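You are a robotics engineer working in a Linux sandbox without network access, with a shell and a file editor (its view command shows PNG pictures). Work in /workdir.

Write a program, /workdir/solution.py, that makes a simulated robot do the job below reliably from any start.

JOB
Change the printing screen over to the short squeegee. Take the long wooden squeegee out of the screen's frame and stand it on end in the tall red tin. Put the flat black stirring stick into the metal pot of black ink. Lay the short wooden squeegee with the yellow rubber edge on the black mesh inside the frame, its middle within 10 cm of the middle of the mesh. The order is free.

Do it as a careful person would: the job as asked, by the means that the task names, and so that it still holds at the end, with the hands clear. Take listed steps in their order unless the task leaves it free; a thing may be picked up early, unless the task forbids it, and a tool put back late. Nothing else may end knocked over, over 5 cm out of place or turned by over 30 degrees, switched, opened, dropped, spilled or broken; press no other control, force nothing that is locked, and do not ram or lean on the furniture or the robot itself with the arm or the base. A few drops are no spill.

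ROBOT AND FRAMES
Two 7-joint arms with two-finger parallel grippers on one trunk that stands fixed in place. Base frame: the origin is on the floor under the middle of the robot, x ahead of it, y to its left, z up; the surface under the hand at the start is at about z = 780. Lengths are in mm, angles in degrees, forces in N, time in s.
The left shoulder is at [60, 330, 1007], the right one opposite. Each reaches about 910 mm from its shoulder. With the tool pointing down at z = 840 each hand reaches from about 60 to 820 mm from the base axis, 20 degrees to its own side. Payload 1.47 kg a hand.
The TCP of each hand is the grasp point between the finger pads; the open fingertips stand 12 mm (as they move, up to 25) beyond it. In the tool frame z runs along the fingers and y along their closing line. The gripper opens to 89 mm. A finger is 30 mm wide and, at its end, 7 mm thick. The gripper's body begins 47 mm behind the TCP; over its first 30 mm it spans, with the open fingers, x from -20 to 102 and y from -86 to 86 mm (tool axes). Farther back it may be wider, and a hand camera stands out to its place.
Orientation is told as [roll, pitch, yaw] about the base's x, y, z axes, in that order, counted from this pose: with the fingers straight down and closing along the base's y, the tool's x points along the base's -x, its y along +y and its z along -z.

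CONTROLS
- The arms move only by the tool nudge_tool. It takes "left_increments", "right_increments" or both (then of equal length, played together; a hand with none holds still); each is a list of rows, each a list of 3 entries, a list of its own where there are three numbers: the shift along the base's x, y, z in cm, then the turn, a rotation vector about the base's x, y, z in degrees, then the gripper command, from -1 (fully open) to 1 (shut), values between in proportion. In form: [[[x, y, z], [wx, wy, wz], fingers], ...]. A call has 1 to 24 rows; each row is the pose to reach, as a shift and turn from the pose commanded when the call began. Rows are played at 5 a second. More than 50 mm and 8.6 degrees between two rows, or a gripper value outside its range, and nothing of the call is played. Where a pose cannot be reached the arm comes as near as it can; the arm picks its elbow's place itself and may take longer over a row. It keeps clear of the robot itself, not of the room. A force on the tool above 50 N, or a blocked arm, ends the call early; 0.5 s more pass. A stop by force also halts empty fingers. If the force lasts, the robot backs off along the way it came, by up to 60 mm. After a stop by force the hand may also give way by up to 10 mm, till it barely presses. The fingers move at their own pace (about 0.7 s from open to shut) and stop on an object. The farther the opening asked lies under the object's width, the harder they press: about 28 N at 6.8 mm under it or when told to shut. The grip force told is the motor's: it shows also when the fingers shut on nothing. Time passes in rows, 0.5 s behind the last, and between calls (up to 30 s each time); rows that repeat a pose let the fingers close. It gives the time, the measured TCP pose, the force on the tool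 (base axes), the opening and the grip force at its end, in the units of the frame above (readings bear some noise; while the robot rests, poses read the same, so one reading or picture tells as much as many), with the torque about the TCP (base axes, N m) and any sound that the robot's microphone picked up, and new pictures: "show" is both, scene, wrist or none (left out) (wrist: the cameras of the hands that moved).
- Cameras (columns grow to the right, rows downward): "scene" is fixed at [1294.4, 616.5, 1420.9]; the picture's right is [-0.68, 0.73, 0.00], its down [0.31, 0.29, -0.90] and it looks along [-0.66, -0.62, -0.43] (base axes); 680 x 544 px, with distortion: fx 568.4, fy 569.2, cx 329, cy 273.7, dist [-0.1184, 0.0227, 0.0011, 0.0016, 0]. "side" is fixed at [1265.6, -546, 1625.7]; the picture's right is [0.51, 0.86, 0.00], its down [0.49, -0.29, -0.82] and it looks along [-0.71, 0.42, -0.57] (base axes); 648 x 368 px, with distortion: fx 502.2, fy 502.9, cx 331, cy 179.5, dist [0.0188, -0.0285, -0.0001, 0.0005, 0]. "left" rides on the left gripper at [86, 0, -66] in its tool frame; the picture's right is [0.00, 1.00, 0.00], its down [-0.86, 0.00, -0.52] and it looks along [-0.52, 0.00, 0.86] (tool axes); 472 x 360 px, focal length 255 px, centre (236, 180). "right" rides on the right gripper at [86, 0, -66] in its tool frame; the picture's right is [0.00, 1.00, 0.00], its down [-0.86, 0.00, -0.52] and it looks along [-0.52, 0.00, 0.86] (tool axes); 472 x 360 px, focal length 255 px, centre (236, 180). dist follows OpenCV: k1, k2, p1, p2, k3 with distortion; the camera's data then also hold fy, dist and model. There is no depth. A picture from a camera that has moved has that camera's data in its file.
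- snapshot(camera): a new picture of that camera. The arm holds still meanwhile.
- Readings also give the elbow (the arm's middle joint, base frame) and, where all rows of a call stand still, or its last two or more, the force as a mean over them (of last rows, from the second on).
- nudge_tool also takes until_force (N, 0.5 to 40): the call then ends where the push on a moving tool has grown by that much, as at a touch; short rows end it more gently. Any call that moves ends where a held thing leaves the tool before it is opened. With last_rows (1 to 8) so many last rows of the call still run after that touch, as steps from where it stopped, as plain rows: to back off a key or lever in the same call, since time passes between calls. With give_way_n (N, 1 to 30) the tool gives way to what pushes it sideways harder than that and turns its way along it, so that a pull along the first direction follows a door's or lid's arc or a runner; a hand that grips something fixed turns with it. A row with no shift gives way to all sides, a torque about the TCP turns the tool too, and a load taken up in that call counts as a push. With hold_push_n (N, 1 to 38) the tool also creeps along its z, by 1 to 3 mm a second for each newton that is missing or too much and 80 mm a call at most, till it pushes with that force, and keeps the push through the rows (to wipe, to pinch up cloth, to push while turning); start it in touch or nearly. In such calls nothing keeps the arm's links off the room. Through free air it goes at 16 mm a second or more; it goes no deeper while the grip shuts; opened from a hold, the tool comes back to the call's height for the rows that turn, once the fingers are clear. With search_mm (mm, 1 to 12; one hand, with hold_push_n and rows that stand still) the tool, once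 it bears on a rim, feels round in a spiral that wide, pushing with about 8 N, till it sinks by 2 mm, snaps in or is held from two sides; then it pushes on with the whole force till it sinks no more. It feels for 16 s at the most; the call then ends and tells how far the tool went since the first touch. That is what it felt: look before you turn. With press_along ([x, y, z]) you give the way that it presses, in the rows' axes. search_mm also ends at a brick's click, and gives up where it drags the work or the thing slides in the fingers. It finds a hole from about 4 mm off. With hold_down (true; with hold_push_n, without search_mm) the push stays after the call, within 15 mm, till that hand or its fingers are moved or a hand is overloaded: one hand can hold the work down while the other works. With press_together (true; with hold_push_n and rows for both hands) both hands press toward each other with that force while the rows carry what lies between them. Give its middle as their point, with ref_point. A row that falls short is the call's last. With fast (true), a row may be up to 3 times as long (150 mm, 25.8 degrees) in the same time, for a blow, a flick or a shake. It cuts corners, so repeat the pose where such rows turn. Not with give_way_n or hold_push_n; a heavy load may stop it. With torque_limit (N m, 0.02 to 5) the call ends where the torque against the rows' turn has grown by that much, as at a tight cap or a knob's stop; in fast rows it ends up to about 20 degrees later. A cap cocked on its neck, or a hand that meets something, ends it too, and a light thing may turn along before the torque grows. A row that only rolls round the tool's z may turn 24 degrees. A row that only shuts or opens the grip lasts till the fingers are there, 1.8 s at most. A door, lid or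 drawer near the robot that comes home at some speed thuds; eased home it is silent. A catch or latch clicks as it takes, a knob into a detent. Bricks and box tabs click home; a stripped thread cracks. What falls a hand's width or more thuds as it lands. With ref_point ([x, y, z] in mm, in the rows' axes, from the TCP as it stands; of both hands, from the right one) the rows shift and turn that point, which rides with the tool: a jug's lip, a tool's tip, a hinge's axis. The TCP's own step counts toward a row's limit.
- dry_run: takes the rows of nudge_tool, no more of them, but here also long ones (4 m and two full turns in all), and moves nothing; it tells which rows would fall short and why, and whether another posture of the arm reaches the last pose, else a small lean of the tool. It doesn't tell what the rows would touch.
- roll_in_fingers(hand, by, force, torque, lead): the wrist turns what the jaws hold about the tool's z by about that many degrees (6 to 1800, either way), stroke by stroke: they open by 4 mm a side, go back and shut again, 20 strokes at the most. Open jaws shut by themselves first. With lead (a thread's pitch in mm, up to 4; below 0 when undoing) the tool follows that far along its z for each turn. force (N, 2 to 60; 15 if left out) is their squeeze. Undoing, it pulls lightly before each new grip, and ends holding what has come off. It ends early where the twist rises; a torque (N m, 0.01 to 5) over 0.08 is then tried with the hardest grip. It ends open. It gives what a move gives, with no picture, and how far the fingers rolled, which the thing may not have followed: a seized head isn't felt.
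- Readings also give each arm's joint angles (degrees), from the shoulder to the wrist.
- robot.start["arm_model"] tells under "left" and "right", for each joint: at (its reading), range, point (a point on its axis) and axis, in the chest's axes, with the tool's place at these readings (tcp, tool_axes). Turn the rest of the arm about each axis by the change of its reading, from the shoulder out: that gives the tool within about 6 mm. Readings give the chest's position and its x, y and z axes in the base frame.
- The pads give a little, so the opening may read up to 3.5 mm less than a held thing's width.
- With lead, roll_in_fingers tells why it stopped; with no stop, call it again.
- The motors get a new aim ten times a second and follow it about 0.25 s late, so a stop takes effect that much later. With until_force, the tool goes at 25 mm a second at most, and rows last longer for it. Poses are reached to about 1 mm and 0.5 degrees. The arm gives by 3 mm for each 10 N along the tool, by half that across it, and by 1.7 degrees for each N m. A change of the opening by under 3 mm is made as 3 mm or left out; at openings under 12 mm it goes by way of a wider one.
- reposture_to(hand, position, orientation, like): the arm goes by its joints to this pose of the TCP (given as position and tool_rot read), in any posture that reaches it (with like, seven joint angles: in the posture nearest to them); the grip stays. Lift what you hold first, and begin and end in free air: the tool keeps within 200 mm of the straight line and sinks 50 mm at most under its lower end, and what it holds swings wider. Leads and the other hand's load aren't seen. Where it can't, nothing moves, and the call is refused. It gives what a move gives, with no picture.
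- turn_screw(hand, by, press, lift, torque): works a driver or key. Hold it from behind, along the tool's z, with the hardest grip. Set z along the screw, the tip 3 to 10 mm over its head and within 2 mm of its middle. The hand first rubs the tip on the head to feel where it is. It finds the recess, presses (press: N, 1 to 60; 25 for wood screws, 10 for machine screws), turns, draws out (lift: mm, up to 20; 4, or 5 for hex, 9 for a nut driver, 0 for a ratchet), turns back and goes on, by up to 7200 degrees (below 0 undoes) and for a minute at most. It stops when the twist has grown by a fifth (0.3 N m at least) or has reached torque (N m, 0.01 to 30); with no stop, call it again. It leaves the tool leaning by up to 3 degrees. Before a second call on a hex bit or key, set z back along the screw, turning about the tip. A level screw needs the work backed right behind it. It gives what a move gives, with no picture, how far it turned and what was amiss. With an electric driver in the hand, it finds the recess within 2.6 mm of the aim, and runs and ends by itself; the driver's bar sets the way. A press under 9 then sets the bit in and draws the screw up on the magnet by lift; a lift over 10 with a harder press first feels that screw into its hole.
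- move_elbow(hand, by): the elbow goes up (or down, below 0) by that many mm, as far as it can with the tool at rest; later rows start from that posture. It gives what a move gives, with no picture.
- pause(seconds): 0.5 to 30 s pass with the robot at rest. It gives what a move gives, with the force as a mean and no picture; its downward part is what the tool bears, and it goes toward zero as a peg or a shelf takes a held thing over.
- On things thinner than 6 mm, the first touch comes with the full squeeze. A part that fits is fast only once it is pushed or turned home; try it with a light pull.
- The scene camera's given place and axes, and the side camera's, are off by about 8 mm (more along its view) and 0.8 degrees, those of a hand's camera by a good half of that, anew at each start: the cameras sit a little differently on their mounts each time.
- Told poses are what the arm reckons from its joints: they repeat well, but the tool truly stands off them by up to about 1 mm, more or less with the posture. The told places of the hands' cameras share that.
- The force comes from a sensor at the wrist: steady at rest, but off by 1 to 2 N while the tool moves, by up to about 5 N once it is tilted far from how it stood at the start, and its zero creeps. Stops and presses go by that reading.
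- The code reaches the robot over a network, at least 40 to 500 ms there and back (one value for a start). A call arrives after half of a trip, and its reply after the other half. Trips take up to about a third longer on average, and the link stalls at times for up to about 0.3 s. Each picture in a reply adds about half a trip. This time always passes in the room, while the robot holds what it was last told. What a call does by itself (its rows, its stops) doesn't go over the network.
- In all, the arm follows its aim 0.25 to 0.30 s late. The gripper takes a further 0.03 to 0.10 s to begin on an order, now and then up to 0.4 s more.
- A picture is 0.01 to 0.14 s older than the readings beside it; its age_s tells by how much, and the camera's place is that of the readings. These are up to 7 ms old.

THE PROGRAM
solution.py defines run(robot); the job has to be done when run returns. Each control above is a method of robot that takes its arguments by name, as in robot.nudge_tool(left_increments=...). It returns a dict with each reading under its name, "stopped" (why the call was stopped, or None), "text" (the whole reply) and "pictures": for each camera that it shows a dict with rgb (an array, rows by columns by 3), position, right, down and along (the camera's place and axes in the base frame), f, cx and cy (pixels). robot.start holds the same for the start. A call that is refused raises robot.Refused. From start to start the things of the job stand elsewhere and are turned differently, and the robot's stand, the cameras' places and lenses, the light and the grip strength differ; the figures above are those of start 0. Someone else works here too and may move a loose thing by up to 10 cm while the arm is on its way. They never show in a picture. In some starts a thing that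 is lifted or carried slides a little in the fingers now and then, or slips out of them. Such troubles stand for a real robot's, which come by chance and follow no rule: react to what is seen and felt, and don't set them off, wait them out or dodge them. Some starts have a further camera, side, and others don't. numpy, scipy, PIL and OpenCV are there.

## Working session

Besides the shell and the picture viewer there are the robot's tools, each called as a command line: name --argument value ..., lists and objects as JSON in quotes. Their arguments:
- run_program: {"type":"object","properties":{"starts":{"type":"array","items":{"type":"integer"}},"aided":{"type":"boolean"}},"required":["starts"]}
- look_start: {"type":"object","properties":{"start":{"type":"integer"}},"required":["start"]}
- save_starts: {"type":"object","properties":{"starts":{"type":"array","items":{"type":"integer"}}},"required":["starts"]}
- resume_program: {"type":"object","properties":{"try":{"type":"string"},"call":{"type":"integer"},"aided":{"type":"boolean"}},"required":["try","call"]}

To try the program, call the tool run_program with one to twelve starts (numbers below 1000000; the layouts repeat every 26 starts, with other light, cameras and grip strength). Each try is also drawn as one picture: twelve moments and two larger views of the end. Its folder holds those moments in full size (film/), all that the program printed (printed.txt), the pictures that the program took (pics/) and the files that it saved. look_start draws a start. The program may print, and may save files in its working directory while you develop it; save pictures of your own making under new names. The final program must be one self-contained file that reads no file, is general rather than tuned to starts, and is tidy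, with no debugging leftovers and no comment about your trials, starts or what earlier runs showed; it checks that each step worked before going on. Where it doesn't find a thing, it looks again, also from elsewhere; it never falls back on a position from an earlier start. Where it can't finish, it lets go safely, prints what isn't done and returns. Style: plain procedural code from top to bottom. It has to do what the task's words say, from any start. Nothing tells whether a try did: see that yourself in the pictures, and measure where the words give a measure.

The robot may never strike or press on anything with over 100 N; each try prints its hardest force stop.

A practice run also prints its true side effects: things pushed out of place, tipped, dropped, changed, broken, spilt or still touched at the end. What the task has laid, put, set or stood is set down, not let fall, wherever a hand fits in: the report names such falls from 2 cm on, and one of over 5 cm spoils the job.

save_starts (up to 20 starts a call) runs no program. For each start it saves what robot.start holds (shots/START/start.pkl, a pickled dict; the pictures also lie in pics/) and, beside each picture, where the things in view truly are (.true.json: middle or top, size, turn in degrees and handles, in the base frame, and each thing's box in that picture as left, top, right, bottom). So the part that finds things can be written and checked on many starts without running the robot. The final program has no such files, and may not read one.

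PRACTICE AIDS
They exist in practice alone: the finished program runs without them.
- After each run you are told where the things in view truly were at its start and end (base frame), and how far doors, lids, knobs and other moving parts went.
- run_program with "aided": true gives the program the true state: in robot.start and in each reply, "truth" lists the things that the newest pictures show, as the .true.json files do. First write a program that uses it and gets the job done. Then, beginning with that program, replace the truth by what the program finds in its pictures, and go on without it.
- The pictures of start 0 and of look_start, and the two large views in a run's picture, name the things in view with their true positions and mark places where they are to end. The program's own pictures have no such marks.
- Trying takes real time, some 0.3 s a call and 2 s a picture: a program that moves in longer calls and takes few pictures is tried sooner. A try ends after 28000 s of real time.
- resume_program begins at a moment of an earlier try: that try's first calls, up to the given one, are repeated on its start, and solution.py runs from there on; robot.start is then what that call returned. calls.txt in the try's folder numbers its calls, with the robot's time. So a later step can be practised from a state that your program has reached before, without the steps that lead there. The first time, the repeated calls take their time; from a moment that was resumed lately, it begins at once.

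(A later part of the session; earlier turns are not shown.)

View /workdir/runs/024_start12023/film.png

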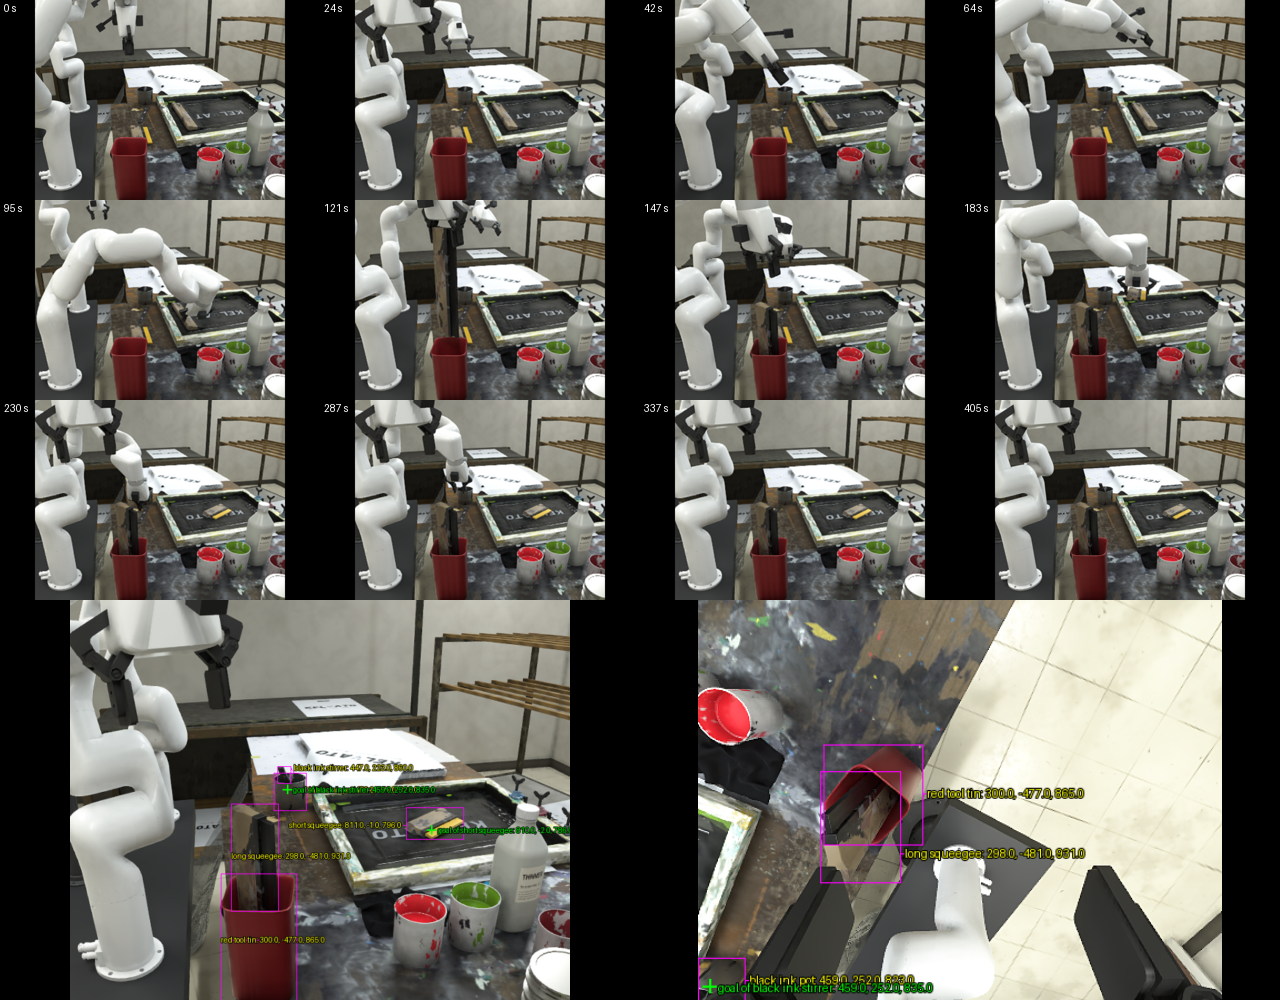

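run_program --starts '[26000,52002,78004,104006,130008,156010,182012,208014,234016,260018,286020,312022]'

```text
start 26000: the program ran to its end; ended at 231 s after 143 calls; force stops 0; side effects: none; picture: runs/025_start26000/film.png
truly, at the start (base frame, mm): long squeegee middle [634.0, 148.0, 796.0], turned -90.0 degrees; red tool tin middle [439.0, -365.0, 865.0], turned -91.0 degrees; black ink stirrer middle [407.0, 129.0, 783.0], turned 6.0 degrees; black ink pot middle [467.0, 242.0, 823.0], turned 32.0 degrees; short squeegee middle [374.0, 5.0, 790.0], turned -90.0 degrees; screen mesh top [810.0, 148.0, 786.0], turned -90.0 degrees
truly, at the end (base frame, mm): long squeegee middle [437.0, -365.0, 931.0], turned -74.0 degrees; red tool tin middle [439.0, -365.0, 865.0], turned -91.0 degrees; black ink stirrer middle [480.0, 215.0, 859.0], turned 117.0 degrees; black ink pot middle [466.0, 243.0, 823.0], turned 33.0 degrees; short squeegee middle [811.0, 148.0, 796.0], turned -30.0 degrees; screen mesh top [810.0, 148.0, 786.0], turned -90.0 degrees
truly, parts that move: printing screen turns from 0 (shut) to 100 (open) degrees: -0 at the start, -0 to -0 on the way, -0 at the end; middle wing screw turns from 0 (shut) to 180 (open) degrees: 0 at the start, 0 to 0 on the way, 0 at the end; left wing screw turns from 0 (shut) to 180 (open) degrees: 0 at the start, 0 to 0 on the way, 0 at the end; right wing screw turns from 0 (shut) to 180 (open) degrees: 0 at the start, 0 to 0 on the way, 0 at the end
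All three things are in their places.

start 52002: the program ran to its end; ended at 251 s after 140 calls; force stops 0; side effects: none; picture: runs/025_start52002/film.png
truly, at the start (base frame, mm): long squeegee middle [634.0, 48.0, 796.0], turned -90.0 degrees; red tool tin middle [308.0, -467.0, 865.0], turned 151.0 degrees; black ink stirrer middle [366.0, 123.0, 783.0], turned -95.0 degrees; black ink pot middle [460.0, 68.0, 823.0], turned 94.0 degrees; short squeegee middle [374.0, -95.0, 790.0], turned -90.0 degrees; screen mesh top [810.0, 48.0, 786.0], turned -90.0 degrees
truly, at the end (base frame, mm): long squeegee middle [306.0, -468.0, 931.0], turned -177.0 degrees; red tool tin middle [308.0, -467.0, 865.0], turned 151.0 degrees; black ink stirrer middle [491.0, 77.0, 860.0], turned -162.0 degrees; black ink pot middle [460.0, 68.0, 823.0], turned 94.0 degrees; short squeegee middle [775.0, 63.0, 796.0], turned -30.0 degrees; screen mesh top [810.0, 48.0, 786.0], turned -90.0 degrees
truly, parts that move: printing screen turns from 0 (shut) to 100 (open) degrees: -0 at the start, -0 to -0 on the way, -0 at the end; middle wing screw turns from 0 (shut) to 180 (open) degrees: 0 at the start, 0 to 0 on the way, 0 at the end; left wing screw turns from 0 (shut) to 180 (open) degrees: 0 at the start, 0 to 0 on the way, 0 at the end; right wing screw turns from 0 (shut) to 180 (open) degrees: 0 at the start, 0 to 0 on the way, 0 at the end
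All three things are in their places.

start 78004: the program ran to its end; ended at 256 s after 148 calls; force stops 0; side effects: none; picture: runs/025_start78004/film.png
truly, at the start (base frame, mm): long squeegee middle [634.0, 48.0, 796.0], turned -90.0 degrees; red tool tin middle [335.0, -418.0, 865.0], turned -140.0 degrees; black ink stirrer middle [380.0, 135.0, 783.0], turned -9.0 degrees; black ink pot middle [430.0, 289.0, 823.0], turned -105.0 degrees; short squeegee middle [374.0, -95.0, 790.0], turned -90.0 degrees; screen mesh top [810.0, 48.0, 786.0], turned -90.0 degrees
truly, at the end (base frame, mm): long squeegee middle [334.0, -415.0, 931.0], turned -97.0 degrees; red tool tin middle [335.0, -418.0, 865.0], turned -140.0 degrees; black ink stirrer middle [402.0, 288.0, 859.0], turned 1.0 degrees; black ink pot middle [433.0, 289.0, 823.0], turned -105.0 degrees; short squeegee middle [772.0, 65.0, 796.0], turned -30.0 degrees; screen mesh top [810.0, 48.0, 786.0], turned -90.0 degrees
truly, parts that move: printing screen turns from 0 (shut) to 100 (open) degrees: -0 at the start, -0 to -0 on the way, -0 at the end; middle wing screw turns from 0 (shut) to 180 (open) degrees: 0 at the start, 0 to 0 on the way, 0 at the end; right wing screw turns from 0 (shut) to 180 (open) degrees: 0 at the start, 0 to 0 on the way, 0 at the end
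All three things are in their places.

start 104006: the program ran to its end; ended at 226 s after 145 calls; force stops 0; side effects: none; picture: runs/025_start104006/film.png
truly, at the start (base frame, mm): long squeegee middle [584.0, 98.0, 796.0], turned -90.0 degrees; red tool tin middle [366.0, -408.0, 865.0], turned 12.0 degrees; black ink stirrer middle [232.0, 71.0, 783.0], turned -85.0 degrees; black ink pot middle [378.0, 323.0, 823.0], turned -47.0 degrees; short squeegee middle [324.0, -45.0, 790.0], turned -90.0 degrees; screen mesh top [760.0, 98.0, 786.0], turned -90.0 degrees
truly, at the end (base frame, mm): long squeegee middle [365.0, -409.0, 931.0], turned 14.0 degrees; red tool tin middle [366.0, -408.0, 865.0], turned 12.0 degrees; black ink stirrer middle [391.0, 354.0, 860.0], turned -113.0 degrees; black ink pot middle [378.0, 324.0, 823.0], turned -46.0 degrees; short squeegee middle [760.0, 100.0, 796.0], turned -46.0 degrees; screen mesh top [760.0, 98.0, 786.0], turned -90.0 degrees
truly, parts that move: printing screen turns from 0 (shut) to 100 (open) degrees: -0 at the start, -0 to -0 on the way, -0 at the end; middle wing screw turns from 0 (shut) to 180 (open) degrees: 0 at the start, 0 to 0 on the way, 0 at the end; left wing screw turns from 0 (shut) to 180 (open) degrees: 0 at the start, 0 to 0 on the way, 0 at the end; right wing screw turns from 0 (shut) to 180 (open) degrees: 0 at the start, 0 to 0 on the way, 0 at the end
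All three things are in their places.

start 130008: the program ran to its end; ended at 490 s after 279 calls; force stops 0; side effects: none; picture: runs/025_start130008/film.png
truly, at the start (base frame, mm): long squeegee middle [634.0, 48.0, 796.0], turned -90.0 degrees; red tool tin middle [354.0, -381.0, 865.0], turned -100.0 degrees; black ink stirrer middle [483.0, -52.0, 783.0], turned 81.0 degrees; black ink pot middle [460.0, 163.0, 823.0], turned 124.0 degrees; short squeegee middle [374.0, -95.0, 790.0], turned -90.0 degrees; screen mesh top [810.0, 48.0, 786.0], turned -90.0 degrees
truly, at the end (base frame, mm): long squeegee middle [354.0, -381.0, 931.0], turned -80.0 degrees; red tool tin middle [354.0, -381.0, 865.0], turned -100.0 degrees; black ink stirrer middle [429.0, 153.0, 859.0], turned 17.0 degrees; black ink pot middle [459.0, 162.0, 823.0], turned 125.0 degrees; short squeegee middle [809.0, 49.0, 796.0], turned -30.0 degrees; screen mesh top [810.0, 48.0, 786.0], turned -90.0 degrees
truly, parts that move: printing screen turns from 0 (shut) to 100 (open) degrees: -0 at the start, -0 to -0 on the way, -0 at the end; middle wing screw turns from 0 (shut) to 180 (open) degrees: 0 at the start, 0 to 0 on the way, 0 at the end; left wing screw turns from 0 (shut) to 180 (open) degrees: 0 at the start, 0 to 0 on the way, 0 at the end; right wing screw turns from 0 (shut) to 180 (open) degrees: 0 at the start, 0 to 0 on the way, 0 at the end
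Setback: the long squeegee has slipped out of the hand.
The long squeegee is no longer in the hand.
Setback: the hand with the short squeegee was stopped.
The short squeegee is no longer in the hand.
Setback: the stirring stick can't be seen in the ink pot.
Setback: the stirring stick can't be found.
All three things are in their places.

start 156010: the program ran to its end; ended at 338 s after 197 calls; force stops 0; side effects: none; picture: runs/025_start156010/film.png
truly, at the start (base frame, mm): long squeegee middle [684.0, -2.0, 796.0], turned -90.0 degrees; red tool tin middle [473.0, -436.0, 865.0], turned -141.0 degrees; black ink stirrer middle [320.0, 17.0, 783.0], turned -92.0 degrees; black ink pot middle [520.0, 258.0, 823.0], turned 151.0 degrees; short squeegee middle [424.0, -145.0, 790.0], turned -90.0 degrees; screen mesh top [860.0, -2.0, 786.0], turned -90.0 degrees
truly, at the end (base frame, mm): long squeegee middle [473.0, -435.0, 931.0], turned -122.0 degrees; red tool tin middle [473.0, -436.0, 865.0], turned -141.0 degrees; black ink stirrer middle [542.0, 283.0, 862.0], turned -130.0 degrees; black ink pot middle [520.0, 258.0, 823.0], turned 151.0 degrees; short squeegee middle [825.0, 13.0, 796.0], turned -30.0 degrees; screen mesh top [860.0, -2.0, 786.0], turned -90.0 degrees
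truly, parts that move: printing screen turns from 0 (shut) to 100 (open) degrees: -0 at the start, -0 to -0 on the way, -0 at the end; middle wing screw turns from 0 (shut) to 180 (open) degrees: 0 at the start, 0 to 0 on the way, 0 at the end; left wing screw turns from 0 (shut) to 180 (open) degrees: 0 at the start, 0 to 0 on the way, 0 at the end; right wing screw turns from 0 (shut) to 180 (open) degrees: 0 at the start, 0 to 0 on the way, 0 at the end
Setback: the hand with the short squeegee was stopped.
The short squeegee is no longer in the hand.
Setback: the hand with the short squeegee was stopped.
The short squeegee is no longer in the hand.
All three things are in their places.

start 182012: the program ran to its end; ended at 472 s after 264 calls; force stops 0; side effects: none; picture: runs/025_start182012/film.png
truly, at the start (base frame, mm): long squeegee middle [634.0, -2.0, 796.0], turned -90.0 degrees; red tool tin middle [408.0, -426.0, 865.0], turned -25.0 degrees; black ink stirrer middle [470.0, -159.0, 783.0], turned 76.0 degrees; black ink pot middle [473.0, 141.0, 823.0], turned -60.0 degrees; short squeegee middle [374.0, -145.0, 790.0], turned -90.0 degrees; screen mesh top [810.0, -2.0, 786.0], turned -90.0 degrees
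truly, at the end (base frame, mm): long squeegee middle [408.0, -426.0, 931.0], turned -22.0 degrees; red tool tin middle [408.0, -426.0, 865.0], turned -25.0 degrees; black ink stirrer middle [444.0, 132.0, 860.0], turned 15.0 degrees; black ink pot middle [475.0, 141.0, 823.0], turned -60.0 degrees; short squeegee middle [810.0, 0.0, 796.0], turned -30.0 degrees; screen mesh top [810.0, -2.0, 786.0], turned -90.0 degrees
truly, parts that move: printing screen turns from 0 (shut) to 100 (open) degrees: -0 at the start, -0 to -0 on the way, -0 at the end; middle wing screw turns from 0 (shut) to 180 (open) degrees: 0 at the start, 0 to 0 on the way, 0 at the end; left wing screw turns from 0 (shut) to 180 (open) degrees: 0 at the start, 0 to 0 on the way, 0 at the end; right wing screw turns from 0 (shut) to 180 (open) degrees: 0 at the start, 0 to 0 on the way, 0 at the end
Setback: the short squeegee has slipped out of the hand.
The short squeegee is no longer in the hand.
Setback: the stirring stick has slipped out of the hand.
The stirring stick is no longer in the hand.
Setback: the stirring stick has slipped out of the hand.
The stirring stick is no longer in the hand.
Setback: the stirring stick can't be seen in the ink pot.
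All three things are in their places.

start 208014: the program ran to its end; ended at 234 s after 139 calls; force stops 0; side effects: none; picture: runs/025_start208014/film.png
truly, at the start (base frame, mm): long squeegee middle [634.0, 48.0, 796.0], turned -90.0 degrees; red tool tin middle [375.0, -502.0, 865.0], turned -126.0 degrees; black ink stirrer middle [298.0, 158.0, 783.0], turned -101.0 degrees; black ink pot middle [460.0, 238.0, 823.0], turned 163.0 degrees; short squeegee middle [374.0, -95.0, 790.0], turned -90.0 degrees; screen mesh top [810.0, 48.0, 786.0], turned -90.0 degrees
truly, at the end (base frame, mm): long squeegee middle [372.0, -503.0, 931.0], turned -107.0 degrees; red tool tin middle [375.0, -502.0, 865.0], turned -126.0 degrees; black ink stirrer middle [487.0, 254.0, 859.0], turned -150.0 degrees; black ink pot middle [460.0, 238.0, 823.0], turned 162.0 degrees; short squeegee middle [773.0, 64.0, 796.0], turned -31.0 degrees; screen mesh top [810.0, 48.0, 786.0], turned -90.0 degrees
truly, parts that move: printing screen turns from 0 (shut) to 100 (open) degrees: -0 at the start, -0 to -0 on the way, -0 at the end; right wing screw turns from 0 (shut) to 180 (open) degrees: 0 at the start, 0 to 0 on the way, 0 at the end
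All three things are in their places.

start 234016: the program ran to its end; ended at 329 s after 176 calls; force stops 0; side effects: none; picture: runs/025_start234016/film.png
truly, at the start (base frame, mm): long squeegee middle [634.0, 48.0, 796.0], turned -90.0 degrees; red tool tin middle [316.0, -298.0, 865.0], turned 80.0 degrees; black ink stirrer middle [340.0, 198.0, 783.0], turned -83.0 degrees; black ink pot middle [455.0, 157.0, 823.0], turned -45.0 degrees; short squeegee middle [374.0, -95.0, 790.0], turned -90.0 degrees; screen mesh top [810.0, 48.0, 786.0], turned -90.0 degrees
truly, at the end (base frame, mm): long squeegee middle [315.0, -299.0, 931.0], turned 95.0 degrees; red tool tin middle [316.0, -298.0, 865.0], turned 80.0 degrees; black ink stirrer middle [430.0, 183.0, 859.0], turned -47.0 degrees; black ink pot middle [452.0, 161.0, 823.0], turned -44.0 degrees; short squeegee middle [772.0, 63.0, 796.0], turned -30.0 degrees; screen mesh top [810.0, 48.0, 786.0], turned -90.0 degrees
truly, parts that move: printing screen turns from 0 (shut) to 100 (open) degrees: -0 at the start, -0 to -0 on the way, -0 at the end; middle wing screw turns from 0 (shut) to 180 (open) degrees: 0 at the start, 0 to 0 on the way, 0 at the end; left wing screw turns from 0 (shut) to 180 (open) degrees: 0 at the start, 0 to 0 on the way, 0 at the end; right wing screw turns from 0 (shut) to 180 (open) degrees: 0 at the start, 0 to 0 on the way, 0 at the end
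Setback: the stirring stick has moved.
All three things are in their places.

start 260018: the program ran to its end; ended at 253 s after 145 calls; force stops 0; side effects: none; picture: runs/025_start260018/film.png
truly, at the start (base frame, mm): long squeegee middle [634.0, 48.0, 796.0], turned -90.0 degrees; red tool tin middle [313.0, -329.0, 865.0], turned 3.0 degrees; black ink stirrer middle [332.0, 112.0, 783.0], turned -94.0 degrees; black ink pot middle [429.0, 74.0, 823.0], turned 119.0 degrees; short squeegee middle [374.0, -95.0, 790.0], turned -90.0 degrees; screen mesh top [810.0, 48.0, 786.0], turned -90.0 degrees
truly, at the end (base frame, mm): long squeegee middle [313.0, -329.0, 931.0], turned -46.0 degrees; red tool tin middle [313.0, -329.0, 865.0], turned 3.0 degrees; black ink stirrer middle [461.0, 90.0, 862.0], turned -157.0 degrees; black ink pot middle [431.0, 74.0, 823.0], turned 119.0 degrees; short squeegee middle [774.0, 64.0, 796.0], turned -30.0 degrees; screen mesh top [810.0, 48.0, 786.0], turned -90.0 degrees
truly, parts that move: printing screen turns from 0 (shut) to 100 (open) degrees: -0 at the start, -0 to -0 on the way, -0 at the end; middle wing screw turns from 0 (shut) to 180 (open) degrees: 0 at the start, 0 to 0 on the way, 0 at the end; left wing screw turns from 0 (shut) to 180 (open) degrees: 0 at the start, 0 to 0 on the way, 0 at the end; right wing screw turns from 0 (shut) to 180 (open) degrees: 0 at the start, 0 to 0 on the way, 0 at the end
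All three things are in their places.

start 286020: the program ran to its end; ended at 400 s after 231 calls; force stops 0; side effects: none; picture: runs/025_start286020/film.png
truly, at the start (base frame, mm): long squeegee middle [634.0, -2.0, 796.0], turned -90.0 degrees; red tool tin middle [413.0, -519.0, 865.0], turned -66.0 degrees; black ink stirrer middle [353.0, 89.0, 783.0], turned 80.0 degrees; black ink pot middle [475.0, 173.0, 823.0], turned -117.0 degrees; short squeegee middle [374.0, -145.0, 790.0], turned -90.0 degrees; screen mesh top [810.0, -2.0, 786.0], turned -90.0 degrees
truly, at the end (base frame, mm): long squeegee middle [409.0, -519.0, 931.0], turned -67.0 degrees; red tool tin middle [413.0, -519.0, 865.0], turned -66.0 degrees; black ink stirrer middle [471.0, 140.0, 861.0], turned 82.0 degrees; black ink pot middle [475.0, 173.0, 823.0], turned -117.0 degrees; short squeegee middle [811.0, 0.0, 796.0], turned -150.0 degrees; screen mesh top [810.0, -2.0, 786.0], turned -90.0 degrees
truly, parts that move: printing screen turns from 0 (shut) to 100 (open) degrees: -0 at the start, -0 to -0 on the way, -0 at the end; right wing screw turns from 0 (shut) to 180 (open) degrees: 0 at the start, 0 to 0 on the way, 0 at the end
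Setback: the short squeegee has slipped out of the hand.
The short squeegee is no longer in the hand.
Setback: the hand with the short squeegee was stopped.
The short squeegee is no longer in the hand.
Setback: the fingers did not get hold of the stirring stick.
All three things are in their places.

start 312022: the program ran to its end; ended at 332 s after 183 calls; force stops 0; side effects: none; picture: runs/025_start312022/film.png
truly, at the start (base frame, mm): long squeegee middle [684.0, -2.0, 796.0], turned -90.0 degrees; red tool tin middle [455.0, -418.0, 865.0], turned -171.0 degrees; black ink stirrer middle [526.0, -48.0, 783.0], turned -107.0 degrees; black ink pot middle [369.0, 197.0, 823.0], turned -112.0 degrees; short squeegee middle [424.0, -145.0, 790.0], turned -90.0 degrees; screen mesh top [860.0, -2.0, 786.0], turned -90.0 degrees
truly, at the end (base frame, mm): long squeegee middle [454.0, -418.0, 931.0], turned -141.0 degrees; red tool tin middle [455.0, -418.0, 865.0], turned -171.0 degrees; black ink stirrer middle [344.0, 214.0, 859.0], turned 146.0 degrees; black ink pot middle [370.0, 196.0, 823.0], turned -112.0 degrees; short squeegee middle [826.0, -15.0, 796.0], turned -150.0 degrees; screen mesh top [860.0, -2.0, 786.0], turned -90.0 degrees
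truly, parts that move: printing screen turns from 0 (shut) to 100 (open) degrees: -0 at the start, -0 to -0 on the way, -0 at the end; middle wing screw turns from 0 (shut) to 180 (open) degrees: 0 at the start, 0 to 0 on the way, 0 at the end; right wing screw turns from 0 (shut) to 180 (open) degrees: 0 at the start, 0 to 0 on the way, 0 at the end
Setback: the stirring stick has slipped out of the hand.
The stirring stick is no longer in the hand.
All three things are in their places.
```

run_program --starts '[338024,364025]'

```text
start 338024: the program ran to its end; ended at 253 s after 145 calls; force stops 0; side effects: none; picture: runs/026_start338024/film.png
truly, at the start (base frame, mm): long squeegee middle [634.0, -2.0, 796.0], turned -90.0 degrees; red tool tin middle [301.0, -507.0, 865.0], turned -142.0 degrees; black ink stirrer middle [375.0, 59.0, 783.0], turned -167.0 degrees; black ink pot middle [410.0, 246.0, 823.0], turned 140.0 degrees; short squeegee middle [374.0, -145.0, 790.0], turned -90.0 degrees; screen mesh top [810.0, -2.0, 786.0], turned -90.0 degrees
truly, at the end (base frame, mm): long squeegee middle [301.0, -508.0, 931.0], turned -138.0 degrees; red tool tin middle [301.0, -507.0, 865.0], turned -142.0 degrees; black ink stirrer middle [411.0, 275.0, 859.0], turned -90.0 degrees; black ink pot middle [410.0, 244.0, 823.0], turned 139.0 degrees; short squeegee middle [812.0, -1.0, 796.0], turned -149.0 degrees; screen mesh top [810.0, -2.0, 786.0], turned -90.0 degrees
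truly, parts that move: printing screen turns from 0 (shut) to 100 (open) degrees: -0 at the start, -0 to -0 on the way, -0 at the end; middle wing screw turns from 0 (shut) to 180 (open) degrees: 0 at the start, 0 to 0 on the way, 0 at the end; right wing screw turns from 0 (shut) to 180 (open) degrees: 0 at the start, 0 to 0 on the way, 0 at the end; left wing screw turns from 0 (shut) to 180 (open) degrees: 0 at the start, 0 to 0 on the way, 0 at the end
All three things are in their places.

start 364025: the program ran to its end; ended at 273 s after 172 calls; force stops 0; side effects: none; picture: runs/026_start364025/film.png
truly, at the start (base frame, mm): long squeegee middle [584.0, 98.0, 796.0], turned -90.0 degrees; red tool tin middle [382.0, -466.0, 865.0], turned 113.0 degrees; black ink stirrer middle [363.0, 201.0, 783.0], turned 174.0 degrees; black ink pot middle [413.0, 341.0, 823.0], turned -144.0 degrees; short squeegee middle [324.0, -45.0, 790.0], turned -90.0 degrees; screen mesh top [760.0, 98.0, 786.0], turned -90.0 degrees; black rag middle [534.0, -250.0, 789.0], its own corners [[465.0, -303.0, 780.0], [600.0, -308.0, 780.0], [606.0, -184.0, 780.0], [452.0, -186.0, 784.0]], 74% lying open; lid middle [727.0, -316.0, 1008.0], turned 4.0 degrees; red ink pot middle [515.0, -365.0, 828.0], turned -10.0 degrees
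truly, at the end (base frame, mm): long squeegee middle [381.0, -464.0, 931.0], turned -78.0 degrees; red tool tin middle [382.0, -466.0, 865.0], turned 113.0 degrees; black ink stirrer middle [382.0, 343.0, 860.0], turned -4.0 degrees; black ink pot middle [414.0, 341.0, 823.0], turned -144.0 degrees; short squeegee middle [760.0, 100.0, 796.0], turned -45.0 degrees; screen mesh top [760.0, 98.0, 786.0], turned -90.0 degrees
truly, parts that move: printing screen turns from 0 (shut) to 100 (open) degrees: -0 at the start, -0 to -0 on the way, -0 at the end; middle wing screw turns from 0 (shut) to 180 (open) degrees: 0 at the start, 0 to 0 on the way, 0 at the end; left wing screw turns from 0 (shut) to 180 (open) degrees: 0 at the start, 0 to 0 on the way, 0 at the end; right wing screw turns from 0 (shut) to 180 (open) degrees: 0 at the start, 0 to 0 on the way, 0 at the end
Setback: the stirring stick is not where it was.
All three things are in their places.
```

```bash
cd /workdir && md5sum solution.py && ls -d runs/02[4-9]_* | wc -l && echo "slips: $(cat runs/02[4-9]_*/printed.txt | grep -c 'no longer in the hand') in $(grep -l 'no longer in the hand' runs/02[4-9]_*/printed.txt | wc -l) tries" && cat runs/02[4-9]_*/printed.txt | sort | uniq -c | sort -rn; grep -l -E "has moved|not where it was|did not get hold" runs/02[4-9]_*/printed.txt
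```

```text
f897676521a9033dd2f09f5f2bfa20d7  solution.py
26
slips: 14 in 9 tries
     26 All three things are in their places.
      7 The stirring stick is no longer in the hand.
      7 Setback: the stirring stick has slipped out of the hand.
      6 The short squeegee is no longer in the hand.
      4 Setback: the hand with the short squeegee was stopped.
      2 Setback: the stirring stick is not where it was.
      2 Setback: the stirring stick has moved.
      2 Setback: the stirring stick can't be seen in the ink pot.
      2 Setback: the short squeegee has slipped out of the hand.
      1 The long squeegee is no longer in the hand.
      1 Setback: there was no room to grasp the stirring stick.
      1 Setback: the stirring stick can't be found.
      1 Setback: the long squeegee has slipped out of the hand.
      1 Setback: the fingers did not get hold of the stirring stick.
runs/024_start12023/printed.txt
runs/024_start4007/printed.txt
runs/025_start234016/printed.txt
runs/025_start286020/printed.txt
runs/026_start364025/printed.txt
```

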